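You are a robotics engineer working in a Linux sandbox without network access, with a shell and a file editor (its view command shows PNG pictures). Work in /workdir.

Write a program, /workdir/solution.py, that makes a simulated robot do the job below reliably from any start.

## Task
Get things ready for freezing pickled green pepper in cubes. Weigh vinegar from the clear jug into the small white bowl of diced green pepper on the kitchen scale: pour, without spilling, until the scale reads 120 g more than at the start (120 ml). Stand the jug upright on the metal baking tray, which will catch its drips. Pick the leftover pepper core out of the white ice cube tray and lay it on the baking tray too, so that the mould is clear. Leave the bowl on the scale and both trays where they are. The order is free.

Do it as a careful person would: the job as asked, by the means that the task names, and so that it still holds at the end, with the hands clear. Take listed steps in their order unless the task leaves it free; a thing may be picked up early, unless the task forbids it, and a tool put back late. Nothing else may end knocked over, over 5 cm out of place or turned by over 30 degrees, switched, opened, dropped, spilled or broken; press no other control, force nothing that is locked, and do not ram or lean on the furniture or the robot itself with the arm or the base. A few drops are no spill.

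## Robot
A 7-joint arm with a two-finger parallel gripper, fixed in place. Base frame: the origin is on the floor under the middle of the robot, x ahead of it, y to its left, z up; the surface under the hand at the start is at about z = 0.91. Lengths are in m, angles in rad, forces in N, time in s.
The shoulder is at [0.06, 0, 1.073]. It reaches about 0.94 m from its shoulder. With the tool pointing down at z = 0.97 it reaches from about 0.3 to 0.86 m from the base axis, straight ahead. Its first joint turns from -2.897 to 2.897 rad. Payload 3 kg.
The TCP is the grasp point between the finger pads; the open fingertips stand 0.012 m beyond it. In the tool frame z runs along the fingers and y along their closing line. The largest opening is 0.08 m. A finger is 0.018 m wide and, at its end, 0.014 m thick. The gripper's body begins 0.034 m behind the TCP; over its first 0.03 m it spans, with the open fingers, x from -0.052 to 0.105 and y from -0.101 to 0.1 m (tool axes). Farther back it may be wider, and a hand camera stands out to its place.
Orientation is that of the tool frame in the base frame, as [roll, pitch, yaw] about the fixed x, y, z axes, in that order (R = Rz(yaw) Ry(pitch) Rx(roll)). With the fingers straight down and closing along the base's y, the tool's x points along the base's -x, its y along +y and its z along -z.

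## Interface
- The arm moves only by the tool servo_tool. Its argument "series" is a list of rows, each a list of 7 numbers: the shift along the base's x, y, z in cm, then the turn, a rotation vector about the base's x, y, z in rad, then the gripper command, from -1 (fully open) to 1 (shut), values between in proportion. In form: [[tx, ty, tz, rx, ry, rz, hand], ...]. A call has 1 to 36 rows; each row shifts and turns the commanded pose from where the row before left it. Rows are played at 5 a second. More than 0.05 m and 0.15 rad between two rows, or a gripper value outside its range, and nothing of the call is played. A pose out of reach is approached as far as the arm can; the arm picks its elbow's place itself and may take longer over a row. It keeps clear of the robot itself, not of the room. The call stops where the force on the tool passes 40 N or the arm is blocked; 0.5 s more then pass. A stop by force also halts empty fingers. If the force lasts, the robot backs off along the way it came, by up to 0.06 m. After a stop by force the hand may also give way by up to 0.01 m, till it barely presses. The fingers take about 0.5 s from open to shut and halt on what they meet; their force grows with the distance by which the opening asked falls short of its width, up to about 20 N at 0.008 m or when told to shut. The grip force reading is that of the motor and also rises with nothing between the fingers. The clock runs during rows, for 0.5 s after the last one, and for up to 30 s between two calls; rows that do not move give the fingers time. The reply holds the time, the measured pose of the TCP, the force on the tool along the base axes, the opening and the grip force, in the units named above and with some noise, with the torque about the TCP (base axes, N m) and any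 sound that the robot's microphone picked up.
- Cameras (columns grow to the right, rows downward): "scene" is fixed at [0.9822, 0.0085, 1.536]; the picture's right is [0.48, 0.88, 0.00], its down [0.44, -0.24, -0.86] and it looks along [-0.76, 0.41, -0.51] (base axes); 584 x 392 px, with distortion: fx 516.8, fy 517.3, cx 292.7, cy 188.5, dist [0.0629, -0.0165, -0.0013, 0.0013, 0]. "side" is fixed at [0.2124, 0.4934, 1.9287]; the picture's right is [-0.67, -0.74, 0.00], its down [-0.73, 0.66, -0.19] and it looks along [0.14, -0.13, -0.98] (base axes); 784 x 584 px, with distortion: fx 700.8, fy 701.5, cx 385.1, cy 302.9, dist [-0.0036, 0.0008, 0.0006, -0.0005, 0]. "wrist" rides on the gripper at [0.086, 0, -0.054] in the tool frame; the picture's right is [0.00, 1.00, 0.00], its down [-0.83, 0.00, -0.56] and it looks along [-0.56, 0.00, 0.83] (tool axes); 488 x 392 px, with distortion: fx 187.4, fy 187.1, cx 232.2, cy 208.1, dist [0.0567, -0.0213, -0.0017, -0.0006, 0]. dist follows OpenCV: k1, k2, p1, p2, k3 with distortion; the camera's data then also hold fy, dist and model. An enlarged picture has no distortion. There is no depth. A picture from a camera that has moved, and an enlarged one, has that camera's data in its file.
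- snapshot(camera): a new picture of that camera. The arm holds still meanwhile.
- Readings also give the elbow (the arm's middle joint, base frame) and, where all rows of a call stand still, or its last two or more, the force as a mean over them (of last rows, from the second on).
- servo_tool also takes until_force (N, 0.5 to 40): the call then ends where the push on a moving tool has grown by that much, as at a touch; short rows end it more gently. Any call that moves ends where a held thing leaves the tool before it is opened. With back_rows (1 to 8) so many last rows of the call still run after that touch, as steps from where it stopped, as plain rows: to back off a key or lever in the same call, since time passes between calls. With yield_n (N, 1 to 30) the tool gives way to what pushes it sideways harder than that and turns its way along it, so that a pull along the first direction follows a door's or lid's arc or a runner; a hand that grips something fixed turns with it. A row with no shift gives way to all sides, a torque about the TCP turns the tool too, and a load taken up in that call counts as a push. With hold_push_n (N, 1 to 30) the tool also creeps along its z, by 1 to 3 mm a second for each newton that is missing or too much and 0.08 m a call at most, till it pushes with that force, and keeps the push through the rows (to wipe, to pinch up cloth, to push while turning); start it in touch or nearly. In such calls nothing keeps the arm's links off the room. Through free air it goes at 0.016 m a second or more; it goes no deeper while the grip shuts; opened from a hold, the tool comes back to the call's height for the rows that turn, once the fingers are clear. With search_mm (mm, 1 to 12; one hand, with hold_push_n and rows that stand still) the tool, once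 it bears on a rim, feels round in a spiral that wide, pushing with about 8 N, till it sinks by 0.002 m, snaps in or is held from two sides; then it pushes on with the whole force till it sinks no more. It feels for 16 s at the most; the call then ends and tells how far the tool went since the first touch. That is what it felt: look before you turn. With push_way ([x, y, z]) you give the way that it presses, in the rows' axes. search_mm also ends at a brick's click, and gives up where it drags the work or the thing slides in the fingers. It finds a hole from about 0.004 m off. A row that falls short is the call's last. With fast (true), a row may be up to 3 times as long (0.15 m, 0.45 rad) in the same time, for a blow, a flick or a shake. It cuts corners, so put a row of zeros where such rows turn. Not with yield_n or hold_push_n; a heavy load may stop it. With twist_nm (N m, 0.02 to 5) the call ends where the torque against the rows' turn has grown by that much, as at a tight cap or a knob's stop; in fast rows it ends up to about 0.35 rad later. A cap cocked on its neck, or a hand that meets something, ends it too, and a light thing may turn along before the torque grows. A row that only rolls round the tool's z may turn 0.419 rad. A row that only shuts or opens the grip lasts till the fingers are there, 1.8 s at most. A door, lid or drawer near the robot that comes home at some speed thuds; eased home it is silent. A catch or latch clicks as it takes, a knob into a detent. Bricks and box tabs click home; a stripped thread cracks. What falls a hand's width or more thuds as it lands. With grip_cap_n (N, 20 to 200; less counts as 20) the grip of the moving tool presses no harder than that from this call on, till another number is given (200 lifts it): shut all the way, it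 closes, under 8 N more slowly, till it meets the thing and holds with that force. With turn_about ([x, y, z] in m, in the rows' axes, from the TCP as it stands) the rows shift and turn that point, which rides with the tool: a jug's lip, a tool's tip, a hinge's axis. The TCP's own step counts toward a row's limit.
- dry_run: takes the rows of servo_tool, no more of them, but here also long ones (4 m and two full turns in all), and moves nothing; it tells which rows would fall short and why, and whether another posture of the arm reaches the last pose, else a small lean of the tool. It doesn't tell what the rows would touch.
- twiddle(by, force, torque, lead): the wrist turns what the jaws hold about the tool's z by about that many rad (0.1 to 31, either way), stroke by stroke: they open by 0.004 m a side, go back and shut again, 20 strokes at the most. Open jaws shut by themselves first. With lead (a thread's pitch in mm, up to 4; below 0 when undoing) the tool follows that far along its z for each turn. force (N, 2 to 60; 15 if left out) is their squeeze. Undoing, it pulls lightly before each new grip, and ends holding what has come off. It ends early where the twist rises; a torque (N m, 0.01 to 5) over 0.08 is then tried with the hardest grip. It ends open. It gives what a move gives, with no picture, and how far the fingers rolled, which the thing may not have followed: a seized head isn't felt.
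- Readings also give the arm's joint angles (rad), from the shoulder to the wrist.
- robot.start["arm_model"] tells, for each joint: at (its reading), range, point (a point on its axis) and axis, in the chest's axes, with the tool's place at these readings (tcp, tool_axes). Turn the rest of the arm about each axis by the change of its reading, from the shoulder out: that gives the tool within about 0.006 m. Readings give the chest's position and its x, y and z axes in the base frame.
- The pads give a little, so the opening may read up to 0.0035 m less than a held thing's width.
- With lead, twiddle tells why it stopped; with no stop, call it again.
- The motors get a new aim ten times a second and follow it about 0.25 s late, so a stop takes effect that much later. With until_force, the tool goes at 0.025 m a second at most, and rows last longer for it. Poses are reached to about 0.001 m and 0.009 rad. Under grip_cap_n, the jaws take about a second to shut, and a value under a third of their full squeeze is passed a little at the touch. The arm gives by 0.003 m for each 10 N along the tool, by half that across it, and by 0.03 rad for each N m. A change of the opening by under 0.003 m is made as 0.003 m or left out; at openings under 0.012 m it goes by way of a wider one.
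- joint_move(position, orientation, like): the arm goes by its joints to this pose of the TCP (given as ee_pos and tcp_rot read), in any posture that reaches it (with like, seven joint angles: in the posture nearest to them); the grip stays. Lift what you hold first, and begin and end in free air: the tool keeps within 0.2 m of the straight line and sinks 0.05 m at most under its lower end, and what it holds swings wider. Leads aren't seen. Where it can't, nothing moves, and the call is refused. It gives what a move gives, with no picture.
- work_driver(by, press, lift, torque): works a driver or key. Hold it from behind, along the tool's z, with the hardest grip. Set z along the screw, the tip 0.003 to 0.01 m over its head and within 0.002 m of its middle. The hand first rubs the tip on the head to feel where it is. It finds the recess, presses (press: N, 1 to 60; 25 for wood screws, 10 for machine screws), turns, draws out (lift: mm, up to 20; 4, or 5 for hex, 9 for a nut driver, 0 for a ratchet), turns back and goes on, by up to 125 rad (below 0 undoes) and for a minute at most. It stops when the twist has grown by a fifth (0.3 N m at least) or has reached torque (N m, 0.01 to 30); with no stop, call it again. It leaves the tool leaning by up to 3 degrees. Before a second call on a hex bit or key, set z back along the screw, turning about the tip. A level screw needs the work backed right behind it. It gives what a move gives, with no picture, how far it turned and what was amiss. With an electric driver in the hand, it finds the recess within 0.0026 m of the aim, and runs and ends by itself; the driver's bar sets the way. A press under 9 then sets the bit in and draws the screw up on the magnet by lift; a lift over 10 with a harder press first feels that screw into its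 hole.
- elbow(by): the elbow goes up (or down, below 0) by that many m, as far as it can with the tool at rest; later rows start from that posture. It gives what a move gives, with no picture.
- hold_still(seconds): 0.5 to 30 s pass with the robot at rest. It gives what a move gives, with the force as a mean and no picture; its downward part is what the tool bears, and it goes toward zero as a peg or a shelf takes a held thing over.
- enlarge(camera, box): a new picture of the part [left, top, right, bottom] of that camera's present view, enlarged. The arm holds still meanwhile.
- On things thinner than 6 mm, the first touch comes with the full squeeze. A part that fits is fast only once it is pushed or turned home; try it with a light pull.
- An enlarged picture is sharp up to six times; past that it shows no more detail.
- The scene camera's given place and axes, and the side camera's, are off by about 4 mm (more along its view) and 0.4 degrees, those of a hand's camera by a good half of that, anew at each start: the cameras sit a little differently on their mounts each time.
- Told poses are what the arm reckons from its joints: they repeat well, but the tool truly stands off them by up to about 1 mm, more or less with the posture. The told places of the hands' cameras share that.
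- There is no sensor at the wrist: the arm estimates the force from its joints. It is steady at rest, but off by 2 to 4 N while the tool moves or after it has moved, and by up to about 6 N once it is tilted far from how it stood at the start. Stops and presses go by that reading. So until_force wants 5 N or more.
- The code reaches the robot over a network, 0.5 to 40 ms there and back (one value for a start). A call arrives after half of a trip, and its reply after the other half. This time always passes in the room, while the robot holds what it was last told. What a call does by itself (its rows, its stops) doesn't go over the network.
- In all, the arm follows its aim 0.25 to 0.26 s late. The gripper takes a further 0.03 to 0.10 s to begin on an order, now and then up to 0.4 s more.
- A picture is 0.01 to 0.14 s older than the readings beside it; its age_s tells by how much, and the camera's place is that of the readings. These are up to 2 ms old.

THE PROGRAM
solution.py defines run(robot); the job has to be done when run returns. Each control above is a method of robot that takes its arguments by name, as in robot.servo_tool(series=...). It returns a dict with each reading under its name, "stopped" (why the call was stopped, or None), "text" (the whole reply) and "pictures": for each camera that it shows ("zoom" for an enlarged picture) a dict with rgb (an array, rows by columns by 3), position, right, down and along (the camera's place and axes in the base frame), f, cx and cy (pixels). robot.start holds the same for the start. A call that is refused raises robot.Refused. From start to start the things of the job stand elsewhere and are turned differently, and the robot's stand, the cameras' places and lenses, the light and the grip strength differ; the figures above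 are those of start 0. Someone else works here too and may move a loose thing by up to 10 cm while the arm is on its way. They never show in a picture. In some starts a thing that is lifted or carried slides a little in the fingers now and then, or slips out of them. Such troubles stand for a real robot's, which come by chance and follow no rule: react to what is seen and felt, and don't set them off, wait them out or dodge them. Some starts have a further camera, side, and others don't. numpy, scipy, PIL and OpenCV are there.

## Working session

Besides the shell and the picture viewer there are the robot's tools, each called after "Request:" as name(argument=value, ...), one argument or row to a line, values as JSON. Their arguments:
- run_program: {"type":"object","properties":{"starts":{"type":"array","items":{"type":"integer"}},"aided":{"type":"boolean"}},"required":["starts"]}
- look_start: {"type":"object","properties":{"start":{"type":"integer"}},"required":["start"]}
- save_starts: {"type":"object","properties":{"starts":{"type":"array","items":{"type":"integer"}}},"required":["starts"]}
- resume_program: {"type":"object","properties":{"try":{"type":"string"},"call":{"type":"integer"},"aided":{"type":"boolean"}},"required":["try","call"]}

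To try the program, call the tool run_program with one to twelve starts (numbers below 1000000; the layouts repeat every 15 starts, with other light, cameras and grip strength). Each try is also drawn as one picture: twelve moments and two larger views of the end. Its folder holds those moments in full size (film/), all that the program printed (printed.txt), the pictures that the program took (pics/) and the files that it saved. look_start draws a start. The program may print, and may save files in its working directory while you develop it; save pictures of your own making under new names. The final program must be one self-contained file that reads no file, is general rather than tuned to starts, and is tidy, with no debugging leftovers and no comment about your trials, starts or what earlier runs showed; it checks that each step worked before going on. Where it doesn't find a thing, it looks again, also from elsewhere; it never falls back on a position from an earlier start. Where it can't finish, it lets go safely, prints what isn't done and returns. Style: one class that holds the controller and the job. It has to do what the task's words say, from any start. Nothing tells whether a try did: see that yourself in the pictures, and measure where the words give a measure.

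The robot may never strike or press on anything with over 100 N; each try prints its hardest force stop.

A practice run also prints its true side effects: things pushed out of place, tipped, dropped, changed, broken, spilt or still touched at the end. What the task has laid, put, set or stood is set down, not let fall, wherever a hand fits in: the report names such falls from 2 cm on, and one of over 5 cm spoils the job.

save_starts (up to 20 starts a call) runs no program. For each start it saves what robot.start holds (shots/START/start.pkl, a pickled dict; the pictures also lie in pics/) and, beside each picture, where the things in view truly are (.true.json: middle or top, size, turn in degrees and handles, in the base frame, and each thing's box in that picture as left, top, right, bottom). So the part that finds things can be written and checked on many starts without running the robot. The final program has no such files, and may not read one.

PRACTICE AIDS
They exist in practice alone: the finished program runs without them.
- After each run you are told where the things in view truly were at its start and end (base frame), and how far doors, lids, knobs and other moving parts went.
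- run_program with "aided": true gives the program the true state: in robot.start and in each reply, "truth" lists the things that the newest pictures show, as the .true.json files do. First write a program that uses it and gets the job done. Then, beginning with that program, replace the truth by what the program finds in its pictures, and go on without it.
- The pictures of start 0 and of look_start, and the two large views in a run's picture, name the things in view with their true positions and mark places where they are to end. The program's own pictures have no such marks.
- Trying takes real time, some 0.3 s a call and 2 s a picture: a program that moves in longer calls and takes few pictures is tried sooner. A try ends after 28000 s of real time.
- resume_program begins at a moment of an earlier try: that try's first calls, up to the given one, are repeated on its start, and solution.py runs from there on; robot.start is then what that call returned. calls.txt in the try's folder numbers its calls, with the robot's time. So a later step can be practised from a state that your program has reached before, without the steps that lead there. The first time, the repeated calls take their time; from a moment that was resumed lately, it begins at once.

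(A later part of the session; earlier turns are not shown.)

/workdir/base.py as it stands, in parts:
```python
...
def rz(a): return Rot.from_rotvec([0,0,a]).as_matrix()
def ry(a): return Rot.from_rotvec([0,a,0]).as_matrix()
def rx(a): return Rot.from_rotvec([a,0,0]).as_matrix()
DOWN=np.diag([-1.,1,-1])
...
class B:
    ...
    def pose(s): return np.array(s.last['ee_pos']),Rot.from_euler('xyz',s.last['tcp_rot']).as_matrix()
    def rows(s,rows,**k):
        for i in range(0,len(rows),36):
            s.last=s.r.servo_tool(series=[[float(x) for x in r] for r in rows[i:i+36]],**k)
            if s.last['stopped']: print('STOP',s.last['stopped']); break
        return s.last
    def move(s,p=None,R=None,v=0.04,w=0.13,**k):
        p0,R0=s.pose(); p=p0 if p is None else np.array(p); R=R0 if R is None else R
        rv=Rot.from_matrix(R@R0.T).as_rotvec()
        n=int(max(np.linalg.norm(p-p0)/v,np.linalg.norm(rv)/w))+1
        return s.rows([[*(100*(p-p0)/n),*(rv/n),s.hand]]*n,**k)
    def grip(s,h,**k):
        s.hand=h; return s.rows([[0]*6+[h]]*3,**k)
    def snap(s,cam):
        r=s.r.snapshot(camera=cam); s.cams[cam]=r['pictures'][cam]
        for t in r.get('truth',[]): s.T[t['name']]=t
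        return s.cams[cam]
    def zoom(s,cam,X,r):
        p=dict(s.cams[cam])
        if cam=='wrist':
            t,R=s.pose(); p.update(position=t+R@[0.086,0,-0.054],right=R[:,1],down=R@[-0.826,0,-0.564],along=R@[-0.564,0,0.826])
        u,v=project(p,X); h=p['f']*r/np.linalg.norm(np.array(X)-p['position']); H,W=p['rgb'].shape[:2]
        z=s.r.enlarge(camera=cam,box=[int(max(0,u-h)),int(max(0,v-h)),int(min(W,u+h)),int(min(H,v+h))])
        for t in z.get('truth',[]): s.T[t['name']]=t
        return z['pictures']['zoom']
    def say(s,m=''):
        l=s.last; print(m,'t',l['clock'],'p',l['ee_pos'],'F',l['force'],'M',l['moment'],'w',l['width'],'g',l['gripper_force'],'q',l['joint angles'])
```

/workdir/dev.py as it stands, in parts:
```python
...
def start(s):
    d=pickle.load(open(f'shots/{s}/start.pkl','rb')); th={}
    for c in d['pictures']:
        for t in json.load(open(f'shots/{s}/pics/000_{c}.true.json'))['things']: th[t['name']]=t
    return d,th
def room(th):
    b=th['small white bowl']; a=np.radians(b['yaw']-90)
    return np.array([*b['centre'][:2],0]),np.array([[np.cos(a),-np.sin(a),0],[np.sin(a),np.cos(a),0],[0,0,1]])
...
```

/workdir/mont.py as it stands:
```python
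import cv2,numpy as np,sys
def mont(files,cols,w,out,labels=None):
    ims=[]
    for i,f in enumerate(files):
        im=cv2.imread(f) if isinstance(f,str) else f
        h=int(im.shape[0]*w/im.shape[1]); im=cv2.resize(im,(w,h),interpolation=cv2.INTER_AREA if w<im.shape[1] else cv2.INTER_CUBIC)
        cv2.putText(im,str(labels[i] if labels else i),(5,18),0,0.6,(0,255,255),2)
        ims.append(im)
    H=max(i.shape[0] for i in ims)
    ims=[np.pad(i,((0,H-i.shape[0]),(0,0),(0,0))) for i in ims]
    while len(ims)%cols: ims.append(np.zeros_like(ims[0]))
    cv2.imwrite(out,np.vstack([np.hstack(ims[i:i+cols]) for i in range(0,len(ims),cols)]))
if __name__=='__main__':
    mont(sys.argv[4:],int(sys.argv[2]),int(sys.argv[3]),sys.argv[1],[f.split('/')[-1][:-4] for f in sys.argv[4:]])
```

Request:
run_program(
  starts=[13],
  aided=true,
)

```text
start 13: the program ran to its end; ended at 150 s after 73 calls; force stops 0; side effects: none; picture: runs/005_start13/film.png
truly, at the start (base frame, m): measuring jug middle [0.596, 0.296, 0.982], turned -148.0 degrees; small white bowl middle [0.472, 0.557, 0.961], turned 135.0 degrees; tray top [0.395, 0.182, 0.914], turned 135.0 degrees; red pepper core middle [0.198, 0.394, 0.958], turned -140.0 degrees; ice cube tray middle [0.218, 0.387, 0.926], turned -135.0 degrees; freezer door middle [-0.198, 0.62, 1.265], turned to 0.0 degrees (shut 0.0, open 112.0)
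truly, at the end (base frame, m): measuring jug middle [0.401, 0.165, 0.986], turned -145.0 degrees; small white bowl middle [0.472, 0.557, 0.961], turned 135.0 degrees; tray top [0.395, 0.182, 0.914], turned 135.0 degrees; red pepper core middle [0.198, 0.394, 0.958], turned -140.0 degrees; baking tray middle [0.395, 0.182, 0.919], turned 135.0 degrees; ice cube tray middle [0.218, 0.387, 0.926], turned -135.0 degrees; kitchen scale tare button middle [0.436, 0.443, 0.929], slid to -0.0 (shut 0.0, open 0.002); green pepper chunk middle [0.47, 0.526, 0.935], turned -94.0 degrees; green pepper chunk middle [0.444, 0.544, 0.935], turned -149.0 degrees; kitchen scale middle [0.458, 0.543, 0.919], turned -45.0 degrees; green pepper chunk middle [0.498, 0.54, 0.935], turned -37.0 degrees
truly, parts that move: freezer door turns from 0 (shut) to 112 (open) degrees: 0 at the start, 0 to 0 on the way, 0 at the end; dish soap flip lid turns from 0 (shut) to 150 (open) degrees: -0 at the start, -0 to -0 on the way, -0 at the end; kitchen scale tare button slides from 0 (shut) to 2 (open) mm: -0 at the start, -0 to -0 on the way, -0 at the end; top sink unit drawer slides from 0 (shut) to 475 (open) mm: 0 at the start, 0 to 0 on the way, 0 at the end
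cp in tool [0.03  0.    0.036]
touch t 54.9 p [0.4857, 0.2268, 1.0923] F [-1.0, 0.4, 1.3] M [0.34, -0.22, -0.04] w 0.022 g 21.1 q [0.834, -0.229, -0.326, 2.257, -0.08, 1.094, -0.009]
down t 59.2 p [0.4033, 0.1741, 1.0375] F [-3.4, -2.7, 5.3] M [0.29, -0.12, -0.21] w 0.022 g 21.4 q [0.817, -0.49, -0.342, 2.63, -0.176, 0.981, 0.052]
   jug [0.472, 0.218, 1.0] -148.0 10 handle-tcp in tool [-0.001 -0.     0.045]
0 0.093 0.116
   jug [0.458, 0.205, 0.993] -149.0 17 handle-tcp in tool [0.    0.003 0.048]
up t 72.9 p [0.3921, 0.1613, 1.1067] F [-0.2, -1.4, -6.1] M [0.14, 0.12, -0.11] w 0.022 g 20.5 q [0.806, -0.614, -0.311, 2.536, -0.183, 1.203, 0.042]
   jug [0.424, 0.182, 1.03] -147.0 22 handle-tcp in tool [ 0.033 -0.     0.04 ]
   jug [0.424, 0.182, 1.03] -147.0 22 handle-tcp in tool [ 0.034 -0.     0.04 ]
touch t 85.6 p [0.3929, 0.162, 1.0757] F [-5.6, -1.7, 7.4] M [0.32, -0.3, -0.1] w 0.022 g 21.0 q [0.798, -0.595, -0.319, 2.608, -0.19, 1.1, 0.038]
down t 90.0 p [0.3467, 0.1318, 1.0333] F [-4.9, -1.8, 13.6] M [0.2, -0.05, 0.04] w 0.0218 g 21.4 q [0.735, -0.744, -0.305, 2.817, -0.232, 1.054, 0.047]
   jug [0.405, 0.17, 0.989] -147.0 5 handle-tcp in tool [ 0.011 -0.     0.044]
30 0.088 0.124
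   jug [0.405, 0.17, 0.986] -147.0 0 handle-tcp in tool [0.027 0.    0.092]
up t 101.0 p [0.3431, 0.1291, 1.1138] F [-0.3, -1.2, -1.8] M [0.12, 0.03, -0.18] w 0.0 g 15.6 q [1.173, -1.456, -0.679, 2.936, -0.92, 1.155, 0.517]
   jug [0.405, 0.17, 0.986] -147.0 0 handle-tcp in tool [0.065 0.    0.101]
   jug [0.405, 0.17, 0.986] -147.0 0 handle-tcp in tool [0.065 0.    0.101]
touch t 114.5 p [0.342, 0.1275, 1.0642] F [-3.5, -3.8, 19.1] M [0.25, 0.22, -0.07] w 0.0 g 16.2 q [1.236, -1.607, -0.89, 3.025, -1.185, 1.237, 0.607]
down t 118.8 p [0.342, 0.1275, 1.0641] F [-3.4, -3.7, 18.7] M [0.25, 0.21, -0.07] w 0.0 g 16.6 q [1.236, -1.607, -0.89, 3.025, -1.183, 1.237, 0.607]
   jug [0.404, 0.169, 0.987] -147.0 1 handle-tcp in tool [0.04  0.    0.059]
rim t 129.7 p [0.3952, 0.1245, 1.0375] F [-1.1, 0.6, 0.5] M [0.25, -0.22, -0.27] w 0.0036 g 20.7 q [1.707, -1.412, -1.072, 2.601, -1.059, 1.67, -1.536]
   jug [0.403, 0.168, 0.987] -145.0 0 handle-tcp in tool [-0.053  0.024  0.042]
   jug [0.402, 0.165, 1.044] -145.0 4 handle-tcp in tool [-0.053  0.026  0.042]
   jug [0.402, 0.165, 1.044] -145.0 4 handle-tcp in tool [-0.053  0.026  0.041]
 t 143.7 p [0.395, 0.1245, 1.0973] F [0.8, 0.0, -7.1] M [-0.12, 0.34, -0.21] w 0.0029 g 20.8 q [1.751, -1.367, -0.942, 2.492, -0.937, 1.759, -1.545]
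```

```bash
cd /workdir; cut -c1-130 runs/005_start13/printed.txt | head -14;  python3 mont.py v/a.png 3 480 runs/005_start13/pics/*zoom*.png
```

```text
0 0.076 0.129
   jug [0.596, 0.296, 0.983] -148.0 0 handle-tcp in tool [0.018 0.    0.049]
up t 12.3 p [0.5426, 0.2629, 1.1199] F [-0.1, -1.0, -5.7] M [0.1, 0.35, -0.25] w 0.022 g 21.0 q [0.916, -0.026, -0.412, 1.97, -0.0
   jug [0.574, 0.282, 1.044] -148.0 21 handle-tcp in tool [ 0.035 -0.     0.04 ]
   jug [0.574, 0.282, 1.044] -148.0 21 handle-tcp in tool [ 0.035 -0.     0.04 ]
touch t 25.1 p [0.5431, 0.2626, 1.0761] F [-1.7, -1.8, -4.2] M [0.2, 0.17, -0.06] w 0.022 g 20.7 q [0.904, 0.005, -0.407, 2.049, -
down t 29.4 p [0.4964, 0.2338, 1.0411] F [0.7, -2.0, 1.1] M [0.15, 0.04, -0.25] w 0.022 g 21.1 q [0.89, -0.136, -0.387, 2.299, -0.
   jug [0.549, 0.266, 0.983] -148.0 1 handle-tcp in tool [0.019 0.    0.049]
0 0.088 0.124
   jug [0.548, 0.266, 0.983] -148.0 0 handle-tcp in tool [ 0.006 -0.001  0.044]
up t 42.8 p [0.4844, 0.2268, 1.1153] F [-0.8, -1.3, -5.1] M [0.22, 0.08, -0.22] w 0.0219 g 21.0 q [0.84, -0.243, -0.325, 2.208, -0
   jug [0.512, 0.243, 1.028] -148.0 35 handle-tcp in tool [0.03  0.    0.036]
   jug [0.512, 0.243, 1.027] -148.0 35 handle-tcp in tool [0.03  0.    0.036]
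touch t 54.9 p [0.4857, 0.2268, 1.0923] F [-1.0, 0.4, 1.3] M [0.34, -0.22, -0.04] w 0.022 g 21.1 q [0.834, -0.229, -0.326, 2.257, 
```

View /workdir/v/a.png

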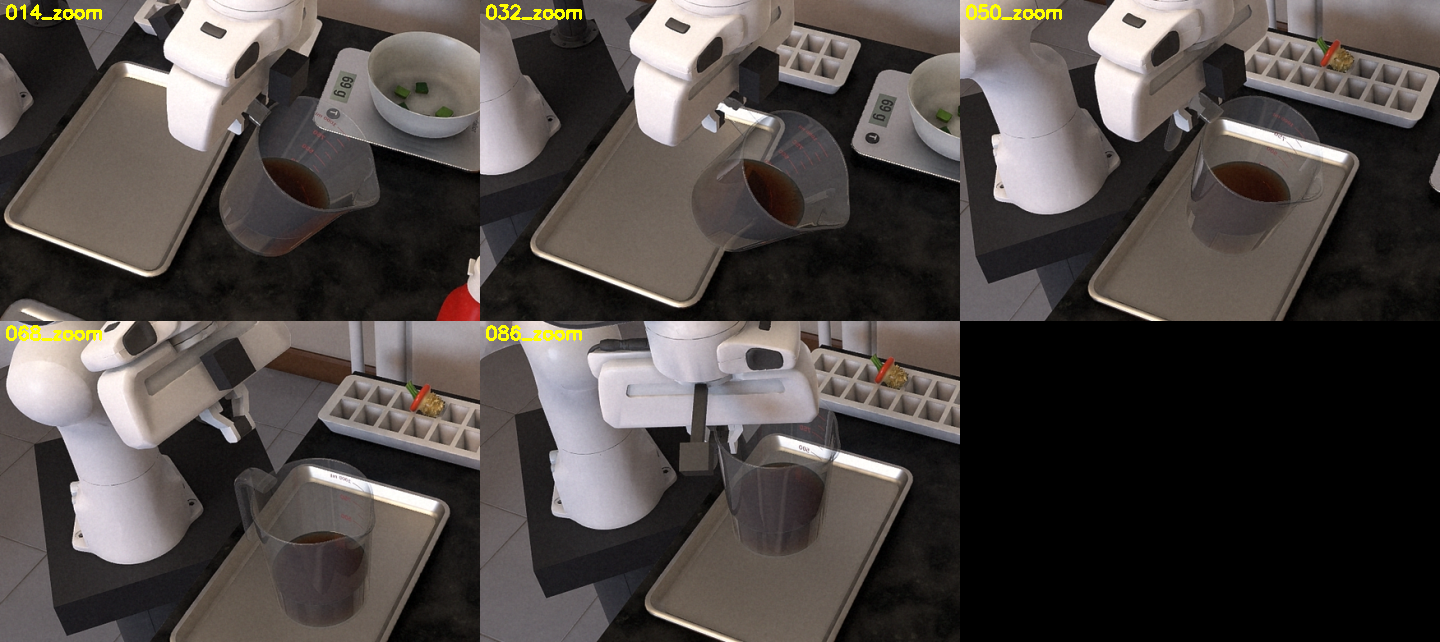

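```bash
cd /workdir; cat > exp.py <<'E'
def run(robot):
    b=B(robot)
    def J(m=''):
        j=b.T['measuring jug']; p,R=b.pose()
        print(m,'t',b.last['clock'],'jug',j['centre'],j['yaw'],j['tilt'],'h',np.round(R.T@(j['handles'][0]-p),3)); return j
    b.snap('scene'); bowl=np.array(b.T['small white bowl']['centre']); ra=np.radians(b.T['small white bowl']['yaw']-90); Rm=rz(ra)
    disp=bowl+Rm@[-0.107,0,0]; disp[2]=0.928
    pitch,gx,gz=0,0.093,0.116
    j=b.T['measuring jug']; a=np.radians(j['yaw']); H=rz(a); c=np.array([*j['centre'][:2],0.91])+H@[-0.0135,0,0]
    R=rz(a+np.pi)@ry(-np.radians(pitch))@DOWN; g=c+H@[gx,0,gz]
    b.hand=-0.3
    b.move(g-R[:,2]*0.08,R); b.move(g,R,v=0.015)
    b.grip(1); b.snap('wrist'); J('grip')
    b.move(g+[0,0,0.08]+H@[-0.05,0,0],v=0.003); b.snap('wrist'); J('up')
    al=ra+np.radians(80); F=rz(al)
    b.move(b.pose()[0]+[0,0,0.075],F@DOWN,v=0.008,w=0.04);b.snap('wrist'); J('turned')
    b.move(None,F@ry(-np.radians(40))@DOWN,w=0.03);b.snap('wrist'); J('pitched')
    P=np.array([*bowl[:2],1.18])+F@[-0.10,-0.012,0]
    b.move(P,v=0.01); b.snap('wrist'); J('there'); b.say()
    for k,t in enumerate([-30,-20,-12,-8,-4,0,3,6,9,12,15,18,21,24,27]):
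        b.move(P,F@ry(np.radians(t))@DOWN,w=0.02); b.last=robot.hold_still(seconds=3)
        b.zoom('wrist',disp,0.05); J(t); print('      ',[l for l in b.last['text'].split('\n') if not l.split(':')[0] in('clock','ee_pos','tcp_rot','force','moment','width','gripper_force','joint angles','elbow','chest position','chest axes')])
        if k in(6,10): b.snap('wrist'); b.zoom('scene',P-[0,0,0.12],0.2); b.zoom('scene',disp,0.05)
    b.move(P,F@ry(np.radians(-30))@DOWN,w=0.04); b.snap('wrist'); J('back')
E
cat base.py exp.py > solution.py
```

```text
(no output)
```

Request:
run_program(
  starts=[13],
  aided=true,
)

```text
start 13: the program ran to its end; ended at 111 s after 67 calls; force stops 0; side effects: jug tipped; jug is still touched; picture: runs/006_start13/film.png
truly, at the start (base frame, m): measuring jug middle [0.596, 0.296, 0.982], turned -148.0 degrees; small white bowl middle [0.472, 0.557, 0.961], turned 135.0 degrees; tray top [0.395, 0.182, 0.914], turned 135.0 degrees; red pepper core middle [0.198, 0.394, 0.958], turned -140.0 degrees; ice cube tray middle [0.218, 0.387, 0.926], turned -135.0 degrees; freezer door middle [-0.198, 0.62, 1.265], turned to 0.0 degrees (shut 0.0, open 112.0)
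truly, at the end (base frame, m): measuring jug middle [0.526, 0.501, 1.089], turned -55.0 degrees; small white bowl middle [0.472, 0.557, 0.961], turned 135.0 degrees; tray top [0.395, 0.182, 0.914], turned 135.0 degrees; red pepper core middle [0.198, 0.394, 0.958], turned -140.0 degrees; green pepper chunk middle [0.506, 0.525, 0.941], turned 32.0 degrees; green pepper chunk middle [0.506, 0.534, 0.935], turned -147.0 degrees; green pepper chunk middle [0.493, 0.546, 0.935], turned 132.0 degrees; green pepper chunk middle [0.496, 0.566, 0.935], turned -56.0 degrees; green pepper chunk middle [0.443, 0.551, 0.935], turned 102.0 degrees; kitchen scale tare button middle [0.436, 0.443, 0.929], slid to -0.0 (shut 0.0, open 0.002); dish soap flip lid middle [0.783, 0.359, 1.129], turned to -0.0 degrees (shut 0.0, open 150.0); kitchen scale middle [0.458, 0.543, 0.919], turned -45.0 degrees; dish soap middle [0.783, 0.359, 1.016], turned -45.0 degrees; ice cube tray middle [0.218, 0.387, 0.926], turned -135.0 degrees; baking tray middle [0.395, 0.182, 0.919], turned 135.0 degrees
truly, parts that move: freezer door turns from 0 (shut) to 112 (open) degrees: 0 at the start, 0 to 0 on the way, 0 at the end; kitchen scale tare button slides from 0 (shut) to 2 (open) mm: -0 at the start, -0 to -0 on the way, -0 at the end; dish soap flip lid turns from 0 (shut) to 150 (open) degrees: -0 at the start, -0 to -0 on the way, -0 at the end; top sink unit drawer slides from 0 (shut) to 475 (open) mm: 0 at the start, 0 to 0 on the way, 0 at the end
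grip t 6.2 jug [0.596, 0.296, 0.983] -148.0 0 h [0.001 0.    0.036]
up t 13.1 jug [0.608, 0.303, 1.025] -148.0 32 h [0.019 0.    0.032]
turned t 22.5 jug [0.545, 0.316, 1.099] -55.0 32 h [0.02  0.    0.031]
pitched t 27.8 jug [0.546, 0.315, 1.097] -55.0 34 h [0.036 0.001 0.011]
there t 32.6 jug [0.516, 0.515, 1.096] -55.0 36 h [ 0.037 -0.     0.011]
 t 32.6 p [0.5386, 0.4818, 1.1801] F [-2.3, -4.3, -5.6] M [0.48, -0.33, -0.47] w 0.0219 g 21.5 q [0.895, 0.382, -0.377, 1.396, 0.841, 1.492, -1.763]
-30 t 38.4 jug [0.526, 0.502, 1.089] -55.0 46 h [0.036 0.    0.011]
       ['mean force: [-1.87, -1.0, -3.69]']
-20 t 44.2 jug [0.535, 0.489, 1.087] -55.0 56 h [0.036 0.    0.01 ]
       ['mean force: [-0.45, -0.67, -5.98]']
-12 t 49.6 jug [0.543, 0.478, 1.087] -55.0 64 h [ 0.036 -0.     0.011]
       ['mean force: [-0.18, -0.59, -5.12]']
-8 t 54.5 jug [0.546, 0.473, 1.087] -56.0 68 h [ 0.036 -0.     0.01 ]
       ['mean force: [0.87, -2.62, -2.88]']
-4 t 59.3 jug [0.55, 0.468, 1.088] -55.0 72 h [ 0.036 -0.001  0.01 ]
       ['mean force: [-1.74, -0.9, -3.63]']
0 t 64.1 jug [0.554, 0.463, 1.09] -57.0 76 h [0.037 0.001 0.01 ]
       ['mean force: [-0.17, -0.95, -2.52]']
3 t 68.8 jug [0.556, 0.459, 1.091] -57.0 79 h [0.036 0.    0.01 ]
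       ['mean force: [0.29, 0.59, -3.1]']
6 t 73.5 jug [0.559, 0.455, 1.092] -56.0 82 h [ 0.036 -0.     0.011]
       ['mean force: [-0.81, 1.19, -2.72]']
9 t 78.1 jug [0.561, 0.451, 1.094] -57.0 85 h [ 0.036 -0.     0.011]
       ['mean force: [-1.01, 0.75, -3.59]']
12 t 82.7 jug [0.563, 0.448, 1.096] -61.0 88 h [0.037 0.    0.011]
       ['mean force: [-1.05, 1.01, -1.65]']
15 t 87.3 jug [0.567, 0.444, 1.099] 133.0 91 h [ 0.037 -0.     0.011]
       ['mean force: [-0.9, 0.97, -1.95]']
18 t 92.0 jug [0.568, 0.441, 1.101] 130.0 94 h [0.036 0.    0.011]
       ['mean force: [-1.98, 1.51, -0.99]']
21 t 96.7 jug [0.57, 0.437, 1.104] 125.0 97 h [ 0.036 -0.     0.011]
       ['mean force: [-0.81, 0.32, -2.41]']
24 t 101.3 jug [0.574, 0.434, 1.107] 127.0 100 h [0.036 0.    0.011]
       ['mean force: [-1.26, 2.28, -0.56]']
27 t 105.9 jug [0.575, 0.432, 1.11] 127.0 103 h [ 0.036 -0.001  0.01 ]
       ['mean force: [-1.06, 0.62, -1.32]']
back t 111.5 jug [0.526, 0.501, 1.089] -55.0 47 h [ 0.036 -0.     0.011]
```

```bash
cd /workdir; python3 mont.py v/a.png 7 270 $(ls runs/006_start13/pics/*zoom*.png)  $(ls runs/006_start13/pics/*wrist*.png | tail -3 | head -2)
```

```text
(no output)
```

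View /workdir/v/a.png

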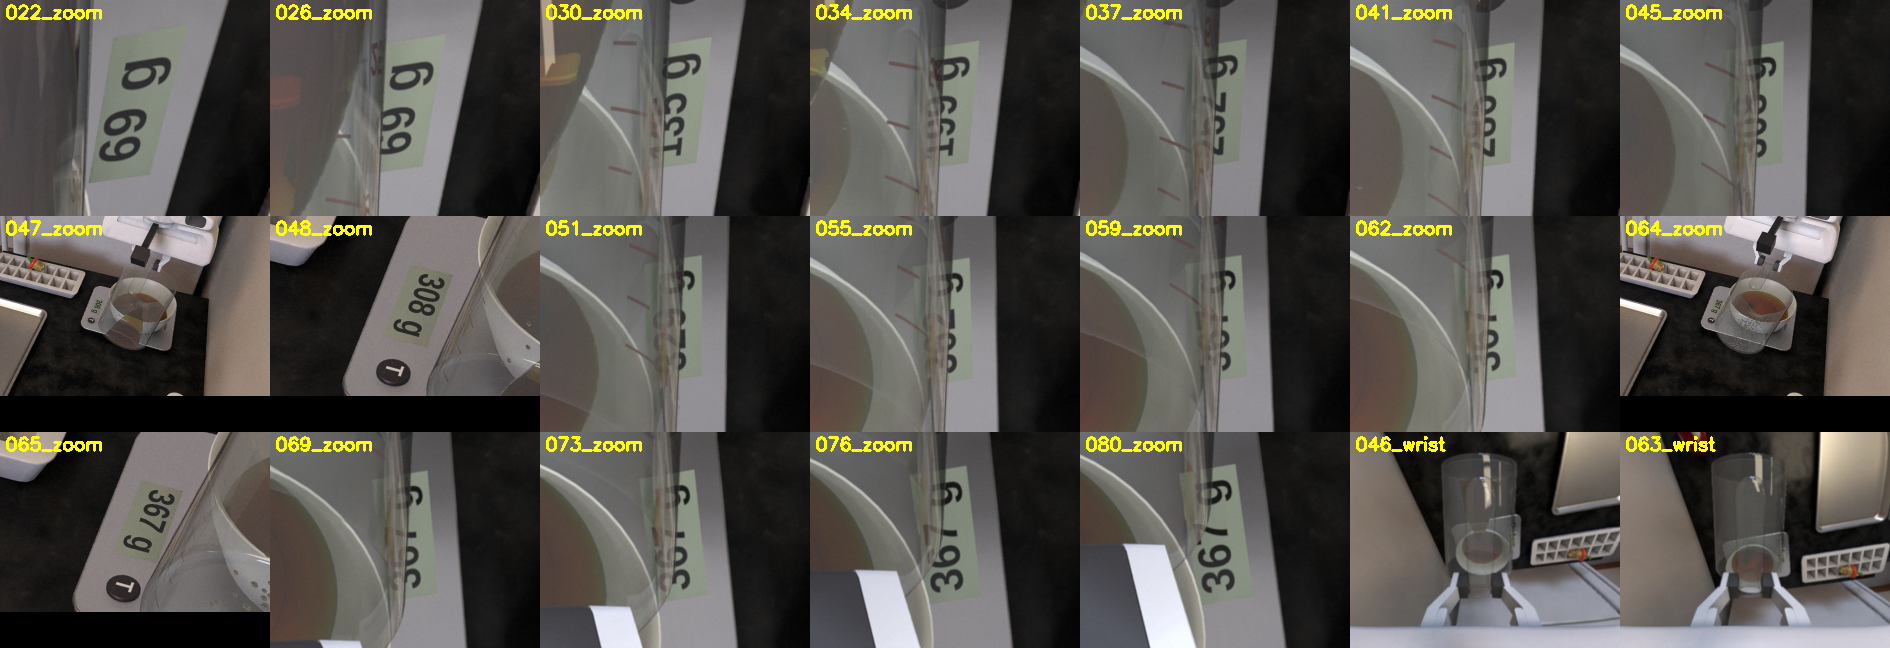

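```bash
cd /workdir
cat > ik.py <<'E'
from dev import *
from base import *
class Arm:
    def __init__(s,st):
        m=st['arm_model']; s.at=np.array(m['at']); s.lim=np.array(m['range']); o=np.array(st['chest position'])
        s.pt=np.array(m['point'])+o; s.ax=np.array(m['axis']); s.ax/=np.linalg.norm(s.ax,axis=1)[:,None]; s.tcp=np.array(m['tcp'])+o; s.R=np.array(m['tool_axes']).T
    def fk(s,q):
        Rs=Rot.from_rotvec(s.ax*(q-s.at)[:,None]).as_matrix()
        R=np.eye(3);t=np.zeros(3);P=[];A=[]
        for i in range(7):
            P.append(R@s.pt[i]+t);A.append(R@s.ax[i]); t=t+R@(s.pt[i]-Rs[i]@s.pt[i]); R=R@Rs[i]
        return R@s.tcp+t,R@s.R,np.array(P),np.array(A)
    def ik(s,p,R,q,n=60,q3=None):
        q=np.array(q,float)
        for _ in range(n):
            t,M,P,A=s.fk(q); e=np.r_[p-t,0.3*Rot.from_matrix(R@M.T).as_rotvec()]
            J=np.vstack([np.cross(A,t-P).T,0.3*A.T])
            if q3 is not None: J=np.vstack([J,[0,0,0.1,0,0,0,0]]); e=np.r_[e,0.1*(q3-q[2])]
            d=J.T@np.linalg.solve(J@J.T+1e-4*np.eye(len(e)),e); q+=d*min(1,0.3/np.abs(d).max())
        return q,np.linalg.norm(e[:6])
if __name__=='__main__':
  for s in range(15):
    d,th=start(s);o,Rm=room(th);arm=Arm(d); ra=np.arctan2(Rm[1,0],Rm[0,0])
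    j=th['measuring jug'];a=np.radians(j['yaw']);H=rz(a);g=np.array([*j['centre'][:2],0.91])+H@[0.0795,0,0.116]
    def sol(p,R):
        az=np.arctan2(p[1],p[0]-0.06); y=np.arctan2(R[1,0],R[0,0]); q7=(np.pi-(y-az)+3.93)%(2*np.pi)-3.93
        q,e=arm.ik(p,R,[az,0.3,0,1.6,0,1.2,q7],q3=0); return ('%5.2f %5.2f %5.2f %5.2f'%tuple(q[[3,4,5,6]]))+(' X' if e>1e-3 else '  ')
    out=f'{s:2d} grip {sol(g,rz(a)@DOWN)}'
    for al,roll in[(75,0),(80,10),(90,10),(90,15)]:
        F=rz(ra+np.radians(al)); R=F@rx(-np.radians(roll))@rz(np.pi)@DOWN
        lip=np.array([*o[:2],1.025])+F@[-0.015,0.01,0]; P=lip-F@rx(-np.radians(roll))@[0.09,0,-0.143]
        out+=' | '+sol(P,R)
    print(out)
E
python3 ik.py
```

```text
 0 grip  2.04 -0.00  0.98 -3.19   |  1.19  0.00  1.50  1.99   |  1.53 -0.06  1.19  1.94   |  1.46 -0.03  1.20  1.73   |  1.63 -0.05  1.04  1.75  
 1 grip  1.87 -0.00  1.03  1.22   |  1.54 -0.00  1.39  1.92   |  1.80 -0.05  1.12  1.87   |  1.74 -0.02  1.12  1.66   |  1.88 -0.03  0.98  1.66  
 2 grip  1.33 -0.00  1.22  0.69   |  0.88 -0.00  1.62  1.98   |  1.34 -0.06  1.25  1.92   |  1.25 -0.03  1.27  1.72   |  1.45 -0.04  1.09  1.73  
 3 grip  1.61  0.00  1.11 -1.57   |  1.19  0.00  1.50  1.99   |  1.53 -0.06  1.19  1.94   |  1.45 -0.03  1.20  1.73   |  1.63 -0.05  1.04  1.75  
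 4 grip  1.89  0.00  1.02  1.83   |  1.49  0.00  1.40  1.92   |  1.76 -0.05  1.13  1.86   |  1.69 -0.01  1.13  1.65   |  1.84 -0.02  0.99  1.66  
 5 grip  2.07  0.00  0.98  1.79   |  1.44  0.00  1.42  1.91   |  1.72 -0.05  1.14  1.86   |  1.65 -0.01  1.15  1.65   |  1.80 -0.02  1.00  1.66  
 6 grip  2.06  0.00  0.98 -1.72   |  1.59 -0.00  1.37  2.00   |  1.84 -0.07  1.12  1.96   |  1.78 -0.03  1.12  1.75   |  1.92 -0.05  0.98  1.77  
 7 grip  1.53 -0.00  1.14 -0.74   |  1.20 -0.00  1.49  1.97   |  1.54 -0.06  1.19  1.93   |  1.46 -0.03  1.20  1.72   |  1.63 -0.04  1.04  1.73  
 8 grip  2.01 -0.00  0.99 -1.84   |  1.40 -0.00  1.43  1.84   |  1.69 -0.04  1.14  1.77   |  1.62  0.00  1.15  1.57   |  1.77  0.00  1.00  1.57  
 9 grip  1.96 -0.00  1.00 -1.84   |  1.53 -0.00  1.39  1.83   |  1.80 -0.04  1.11  1.77   |  1.73  0.00  1.13  1.56   |  1.87  0.00  0.98  1.56  
10 grip  1.37  0.00  1.20 -0.23   |  1.51  0.00  1.40  1.85   |  1.78 -0.04  1.12  1.79   |  1.71 -0.00  1.13  1.58   |  1.85 -0.00  0.98  1.58  
11 grip  2.13  0.00  0.96 -1.94   |  1.63  0.00  1.36  1.93   |  1.87 -0.06  1.11  1.89   |  1.82 -0.02  1.11  1.67   |  1.95 -0.03  0.97  1.68  
12 grip  1.82 -0.00  1.04 -2.94   |  1.05 -0.00  1.55  1.91   |  1.44 -0.05  1.21  1.85   |  1.35 -0.01  1.23  1.64   |  1.54 -0.02  1.06  1.65  
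13 grip  2.18  0.00  0.95 -3.20   |  1.44 -0.00  1.42  1.84   |  1.72 -0.04  1.13  1.77   |  1.65  0.00  1.14  1.57   |  1.80  0.00  0.99  1.57  
14 grip  0.40  0.00  1.59 -0.11 X |  0.40  0.00  1.81  1.66 X |  1.17 -0.00  1.29  1.57   |  1.01  0.03  1.36  1.38   |  1.27  0.05  1.15  1.36  
```

```bash
cd /workdir; ls
cat > exp.py <<'E'
class Arm:
    def __init__(s,st):
        m=st['arm_model']; s.at=np.array(m['at']); s.lim=np.array(m['range']); o=np.array(st['chest position'])
        s.pt=np.array(m['point'])+o; s.ax=np.array(m['axis']); s.tcp=np.array(m['tcp'])+o; s.R=np.array(m['tool_axes']).T
def run(robot):
    b=B(robot)
    def extra(): 
        x=[l for l in b.last['text'].split('\n') if not l.split(':')[0] in('clock','ee_pos','tcp_rot','force','moment','width','gripper_force','joint angles','elbow','chest position','chest axes','mean force')]
        return x
    def J(m=''):
        j=b.T['measuring jug']; p,R=b.pose()
        print(m,'t',b.last['clock'],'jug',j['centre'],j['yaw'],j['tilt'],'h',np.round(R.T@(j['handles'][0]-p),3),'w',b.last['width'],'q',b.last['joint angles'],extra()); return j
    def q7for(p,yaw):
        az=np.arctan2(p[1],p[0]-0.06); return (np.pi-(yaw-az)+3.93)%(2*np.pi)-3.93
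    def swing(p,yaw,v=0.04,w=0.13):
        p0,R0=b.pose(); y0=np.arctan2(R0[1,0],R0[0,0]); p=np.array(p)
        d=-(q7for(p,yaw)-q7for(p0,y0))+np.arctan2(p[1],p[0]-0.06)-np.arctan2(p0[1],p0[0]-0.06)
        n=int(max(np.linalg.norm(p-p0)/v,abs(d)/w))+1
        b.rows([[*(100*(p-p0)/n),0,0,d/n,b.hand]]*n)
    flat=lambda yaw: rz(yaw+np.pi)@DOWN
    bowl=np.array(b.T['small white bowl']['centre']); ra=np.radians(b.T['small white bowl']['yaw']-90); Rm=rz(ra); o=np.array([*bowl[:2],0])
    disp=o+Rm@[-0.107,0,0.928]
    swing(o+Rm@[-0.3,-0.15,1.27],ra+np.pi); b.snap('wrist')
    # core
    c=np.array(b.T['red pepper core']['centre'])
    b.move(c+[0,0,0.1],flat(ra+np.pi)); b.zoom('wrist',c,0.06); c=np.array(b.T['red pepper core']['centre'])
    b.hand=-0.6; b.move(c+[0,0,0.06]); b.move(c+[0,0,0.002],v=0.012); b.say('core at'); b.grip(1); b.say('core shut'); b.move(c+[0,0,0.045],v=0.01); b.zoom('wrist',b.pose()[0],0.06); print(b.T['red pepper core'])
    t=b.T['baking tray']; tc=np.array(t['centre']); ta=rz(np.radians(t['yaw']))[:,0]
    if ta@(Rm@[-0.6,1,0])<0: ta=-ta
    spot=tc+0.085*ta; spot[2]=c[2]+0.045; b.move(spot,v=0.02); b.say('core over'); spot[2]=0.925; b.move(spot,v=0.005,until_force=5); b.say('core down'); b.grip(-0.6); b.move(spot+[0,0,0.1]); b.zoom('wrist',spot,0.06); print(b.T['red pepper core'])
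    b.move(spot+[0,0,0.28])
    # jug
    j=b.T['measuring jug']; a=np.radians(j['yaw']); H=rz(a); c=np.array([*j['centre'][:2],0.91])+H@[-0.0135,0,0]; g=c+H@[0.093,0,0.116]
    b.hand=-1
    swing(g+[0,0,0.17]-H[:,0]*0.03,a+np.pi); b.snap('wrist'); J('above')
    j=b.T['measuring jug']; a=np.radians(j['yaw']); H=rz(a); c=np.array([*j['centre'][:2],0.91])+H@[-0.0135,0,0]; g=c+H@[0.093,0,0.116]
    R=flat(a+np.pi); b.hand=-0.3
    b.move(g+[0,0,0.08],R); b.zoom('wrist',c+H@[0.04,0,0.14],0.12); b.move(g,R,v=0.012); b.say('at')
    b.grip(1); b.snap('wrist'); J('grip')
    b.move(g+[0,0,0.08]+H@[-0.05,0,0],v=0.003); b.snap('wrist'); J('up')
    al=ra+np.radians(90); F=rz(al)
    p=b.pose()[0]; b.move(p+[0,0,0.03],v=0.005)
    swing(o+Rm@[-0.13,-0.24,1.15],al,v=0.006,w=0.05); b.snap('wrist'); J('turned')
    T=lambda pitch,roll: F@rx(-np.radians(roll))@ry(np.radians(pitch))@rz(np.pi)@DOWN
    b.move(None,T(-38,0),w=0.03);b.snap('wrist'); J('pitched')
    P=o+[0,0,1.028]+F@[-0.015,0.005,0]-F@rx(-np.radians(10))@[0.09,0,-0.143]
    b.move(b.pose()[0]*[1,1,0]+[0,0,1.175],T(-30,10),v=0.01,w=0.03); b.move(P,v=0.01); b.snap('wrist'); j=J('there'); b.say()
    for k,t in enumerate([-20,-16,-13,-10,-8,-7,-6]):
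        b.move(P,T(t,10),w=0.02); b.last=robot.hold_still(seconds=3)
        b.zoom('wrist',disp,0.05); J(t)
        if k in(4,): b.snap('wrist'); b.zoom('scene',P-[0,0,0.12],0.2)
    b.move(P,T(-35,10),w=0.04); b.zoom('wrist',disp,0.05); J('back')
    jc=tc-0.045*ta; jc[2]=0.914; g=jc+F@[-0.093,0,0.116]
    b.move(g*[1,1,0]+F@[0.08,0,1.15],T(-40,0),v=0.012,w=0.03); b.snap('wrist'); j=J('over tray')
    t=np.radians(j['tilt']); e=np.array([0.144,0,-0.116]); edge=g+F@e
    b.move(edge-F@ry(t)@e,v=0.006); b.say('touch')
    pts=[edge-F@ry(t*k)@e for k in np.linspace(1,0,25)]
    b.rows([[*(100*d),0,0,0,1] for d in np.diff(pts,axis=0)]); b.say('down'); b.snap('wrist'); J('down')
    b.grip(-0.3); p,R=b.pose(); b.move(p-R[:,2]*0.08,v=0.02); b.snap('wrist'); J('free')
E
cat base.py exp.py > solution.py
```

```text
base.py
dev.py
exp.py
ik.py
mont.py
ov.py
ov2.py
pics
runs
shots
solution.py
start0
v
```

Request:
run_program(
  starts=[1],
  aided=true,
)

```text
start 1: the program ran to its end; ended at 106 s after 65 calls; force stops 0; side effects: core broken; picture: runs/007_start1/film.png
truly, at the start (base frame, m): measuring jug middle [0.552, 0.332, 0.982], turned -43.0 degrees; small white bowl middle [0.421, 0.577, 0.961], turned 135.0 degrees; tray top [0.356, 0.222, 0.914], turned -32.0 degrees; red pepper core middle [0.147, 0.414, 0.958], turned -140.0 degrees; ice cube tray middle [0.167, 0.407, 0.926], turned -135.0 degrees; kitchen scale tare button middle [0.385, 0.463, 0.929], slid to -0.0 (shut 0.0, open 0.002); green pepper chunk middle [0.393, 0.564, 0.935], turned -149.0 degrees; green pepper chunk middle [0.42, 0.546, 0.935], turned -94.0 degrees; green pepper chunk middle [0.396, 0.593, 0.935], turned 152.0 degrees; kitchen scale middle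 [0.407, 0.563, 0.919], turned -45.0 degrees; green pepper chunk middle [0.447, 0.56, 0.935], turned -37.0 degrees; green pepper chunk middle [0.449, 0.592, 0.935], turned 23.0 degrees; baking tray middle [0.356, 0.222, 0.919], turned -32.0 degrees
truly, at the end (base frame, m): measuring jug middle [0.403, 0.189, 0.986], turned -46.0 degrees; small white bowl middle [0.398, 0.597, 0.961], turned 136.0 degrees; tray top [0.356, 0.222, 0.914], turned -32.0 degrees; red pepper core middle [0.279, 0.262, 0.931], turned -141.0 degrees; baking tray middle [0.356, 0.222, 0.919], turned -32.0 degrees; dish soap flip lid middle [0.732, 0.379, 1.129], turned to -0.0 degrees (shut 0.0, open 150.0); dish soap middle [0.733, 0.379, 1.016], turned -45.0 degrees; kitchen scale tare button middle [0.385, 0.463, 0.929], slid to -0.0 (shut 0.0, open 0.002)
truly, parts that move: kitchen scale tare button slides from 0 (shut) to 2 (open) mm: -0 at the start, -0 to -0 on the way, -0 at the end; dish soap flip lid turns from 0 (shut) to 150 (open) degrees: -0 at the start, -0 to -0 on the way, -0 at the end; tap spout turns from 0 (shut) to 60 (open) degrees: 0 at the start, 0 to 0 on the way, 0 at the end
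h [-0.029  0.     0.024] w 0.022 q [0.747, 0.059, -0.353, 1.84, 0.63, 1.545, 1.068] ["joints allow a turn about the tool's z of: [0.873, -4.712]"]
there t 51.2 jug [0.444, 0.53, 1.097] -49.0 25 h [-0.03  -0.     0.023] w 0.022 q [0.873, 0.148, -0.166, 1.707, 0.597, 1.227, 1.255] ["joints allow a turn about the tool's z of: [0.698, -4.887]"]
 t 51.2 p [0.4748, 0.4811, 1.1692] F [2.4, 0.3, -5.5] M [-0.17, 0.21, 0.05] w 0.022 g 40.2 q [0.873, 0.148, -0.166, 1.707, 0.597, 1.227, 1.255]
-20 t 57.1 jug [0.454, 0.523, 1.088] -52.0 35 h [-0.03   0.     0.023] w 0.022 q [0.918, 0.126, -0.157, 1.723, 0.408, 1.157, 1.377] []
-16 t 62.1 jug [0.459, 0.519, 1.085] -53.0 39 h [-0.03  -0.     0.023] w 0.022 q [0.935, 0.122, -0.155, 1.723, 0.33, 1.14, 1.431] []
-13 t 66.8 jug [0.462, 0.516, 1.084] -53.0 41 h [-0.03   0.     0.023] w 0.022 q [0.946, 0.122, -0.154, 1.717, 0.274, 1.143, 1.461] []
-10 t 71.5 jug [0.466, 0.512, 1.081] -55.0 45 h [-0.03   0.     0.023] w 0.022 q [0.962, 0.117, -0.152, 1.723, 0.202, 1.127, 1.515] []
-8 t 76.0 jug [0.468, 0.51, 1.08] -55.0 47 h [-0.03  -0.     0.023] w 0.022 q [0.969, 0.12, -0.15, 1.717, 0.164, 1.131, 1.536] []
-7 t 80.4 jug [0.469, 0.51, 1.081] -56.0 47 h [-0.03  -0.     0.023] w 0.022 q [0.97, 0.12, -0.15, 1.714, 0.152, 1.133, 1.543] []
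-6 t 84.9 jug [0.47, 0.508, 1.08] -56.0 49 h [-0.03   0.     0.023] w 0.022 q [0.977, 0.12, -0.148, 1.716, 0.122, 1.131, 1.567] []
back t 88.1 jug [0.439, 0.534, 1.101] -48.0 21 h [-0.03   0.     0.023] w 0.022 q [0.92, 0.162, -0.244, 1.707, 0.705, 1.265, 1.192] ["joints allow a turn about the tool's z of: [0.873, -4.887]"]
over tray t 93.9 jug [0.358, 0.234, 1.083] -45.0 17 h [-0.031 -0.     0.021] w 0.022 q [0.698, -0.367, -0.433, 2.264, 0.461, 1.557, 1.018] ["joints allow a turn about the tool's z of: [1.047, -5.76]"]
touch t 97.7 p [0.431, 0.1598, 1.0684] F [3.4, -0.5, 1.3] M [-0.05, 0.41, 0.14] w 0.022 g 39.9 q [0.665, -0.216, -0.496, 2.321, 0.478, 1.45, 0.824]
down t 103.0 p [0.4595, 0.1315, 1.0316] F [2.5, 0.1, 1.2] M [0.3, 0.6, 0.12] w 0.022 g 40.0 q [0.632, -0.075, -0.545, 2.269, 0.503, 1.449, 0.693]
down t 103.0 jug [0.403, 0.189, 0.987] -46.0 0 h [-0.024 -0.     0.029] w 0.022 q [0.632, -0.075, -0.545, 2.269, 0.503, 1.449, 0.693] ["joints allow a turn about the tool's z of: [1.222, -4.363]"]
free t 106.4 jug [0.403, 0.189, 0.986] -46.0 0 h [-0.021  0.001  0.107] w 0.0518 q [0.581, -0.04, -0.579, 2.072, 0.461, 1.621, 0.695] ["joints allow a turn about the tool's z of: [1.222, -4.189]"]
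```

```bash
cd /workdir; cut -c1-200 runs/007_start1/printed.txt | head -14; ls runs/007_start1/pics | grep png | tr '\n' ' '; python3 mont.py v/a.png 6 320 $(ls runs/007_start1/pics/*.png | tail -n +4)
```

```text
core at t 6.7 p [0.1468, 0.4141, 0.9603] F [1.0, -0.1, 0.7] M [0.04, -0.03, -0.04] w 0.0641 g 0.0 q [1.306, -0.199, 0.061, 2.611, 0.012, 0.731, 0.571]
core shut t 8.2 p [0.1468, 0.4141, 0.9604] F [0.9, -0.1, 0.5] M [0.04, -0.03, -0.05] w 0.0317 g 39.9 q [1.306, -0.201, 0.061, 2.611, 0.012, 0.731, 0.571]
{'name': 'red pepper core', 'centre': [0.148, 0.414, 1.001], 'size': [0.059, 0.042, 0.035], 'yaw': -141.0, 'tilt': 21, 'foot_top_z': [0.973, 1.028]}
core over t 12.6 p [0.2834, 0.2674, 1.0028] F [0.9, 0.2, -0.7] M [0.04, 0.37, -0.06] w 0.031 g 40.1 q [1.11, -0.55, -0.244, 2.782, -0.166, 0.902, 0.22]
STOP stopped in row 15: the force on the tool changed by as much as was asked; the commanded pose now lies on the row's line, as far along as the tool got
core down t 16.1 p [0.2831, 0.2677, 0.9381] F [-0.1, -0.7, -0.3] M [0.05, -0.03, -0.14] w 0.031 g 40.1 q [1.103, -0.391, -0.255, 2.857, -0.162, 0.672, 0.209]
{'name': 'red pepper core', 'centre': [0.279, 0.262, 0.931], 'size': [0.059, 0.042, 0.035], 'yaw': -141.0, 'tilt': 1, 'foot_top_z': [0.913, 0.949]}
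above t 23.3 jug [0.552, 0.332, 0.982] -43.0 0 h [-0.03   0.001  0.206] w 0.0799 q [0.759, 0.159, -0.269, 1.55, 0.037, 1.445, 1.241] ["joints allow a turn about the tool's z of: [0.873, -4.887]"]
at t 26.5 p [0.6103, 0.2775, 1.0263] F [0.1, 0.3, -0.3] M [-0.1, -0.09, -0.07] w 0.0518 g 0.1 q [0.782, 0.257, -0.34, 1.868, 0.098, 1.031, 1.154]
grip t 27.8 jug [0.552, 0.332, 0.983] -43.0 0 h [-0.001  0.     0.036] w 0.022 q [0.782, 0.257, -0.34, 1.868, 0.098, 1.031, 1.154] ["joints allow a turn about the tool's z of: [0.873, -4.887]"]
up t 34.8 jug [0.522, 0.363, 1.053] -43.0 7 h [-0.006  0.     0.036] w 0.022 q [0.831, 0.15, -0.304, 1.796, 0.049, 1.204, 1.264] ["joints allow a turn about the tool's z of: [0.873, -4.887]"]
turned t 39.9 jug [0.446, 0.366, 1.097] -45.0 7 h [-0.005  0.     0.037] w 0.022 q [0.869, -0.072, -0.239, 1.946, -0.019, 1.265, 1.415] ["joints allow a turn about the tool's z of: [0.524, -5.061]"]
pitched t 45.1 jug [0.452, 0.363, 1.087] -46.0 14 h [-0.029  0.     0.024] w 0.022 q [0.747, 0.059, -0.353, 1.84, 0.63, 1.545, 1.068] ["joints allow a turn about the tool's z of: [0.873, -4.712]"]
there t 51.2 jug [0.444, 0.53, 1.097] -49.0 25 h [-0.03  -0.     0.023] w 0.022 q [0.873, 0.148, -0.166, 1.707, 0.597, 1.227, 1.255] ["joints allow a turn about the tool's z of: [0.698, -4.887]"]
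000_scene.png 000_side.png 000_wrist.png 002_wrist.png 004_zoom.png 010_zoom.png 017_zoom.png 020_wrist.png 023_zoom.png 026_wrist.png 029_wrist.png 033_wrist.png 036_wrist.png 040_wrist.png 044_zoom.png 047_zoom.png 051_zoom.png 055_zoom.png 058_zoom.png 059_wrist.png 060_zoom.png 064_zoom.png 068_zoom.png 070_zoom.png 073_wrist.png 077_wrist.png 080_wrist.png 
```

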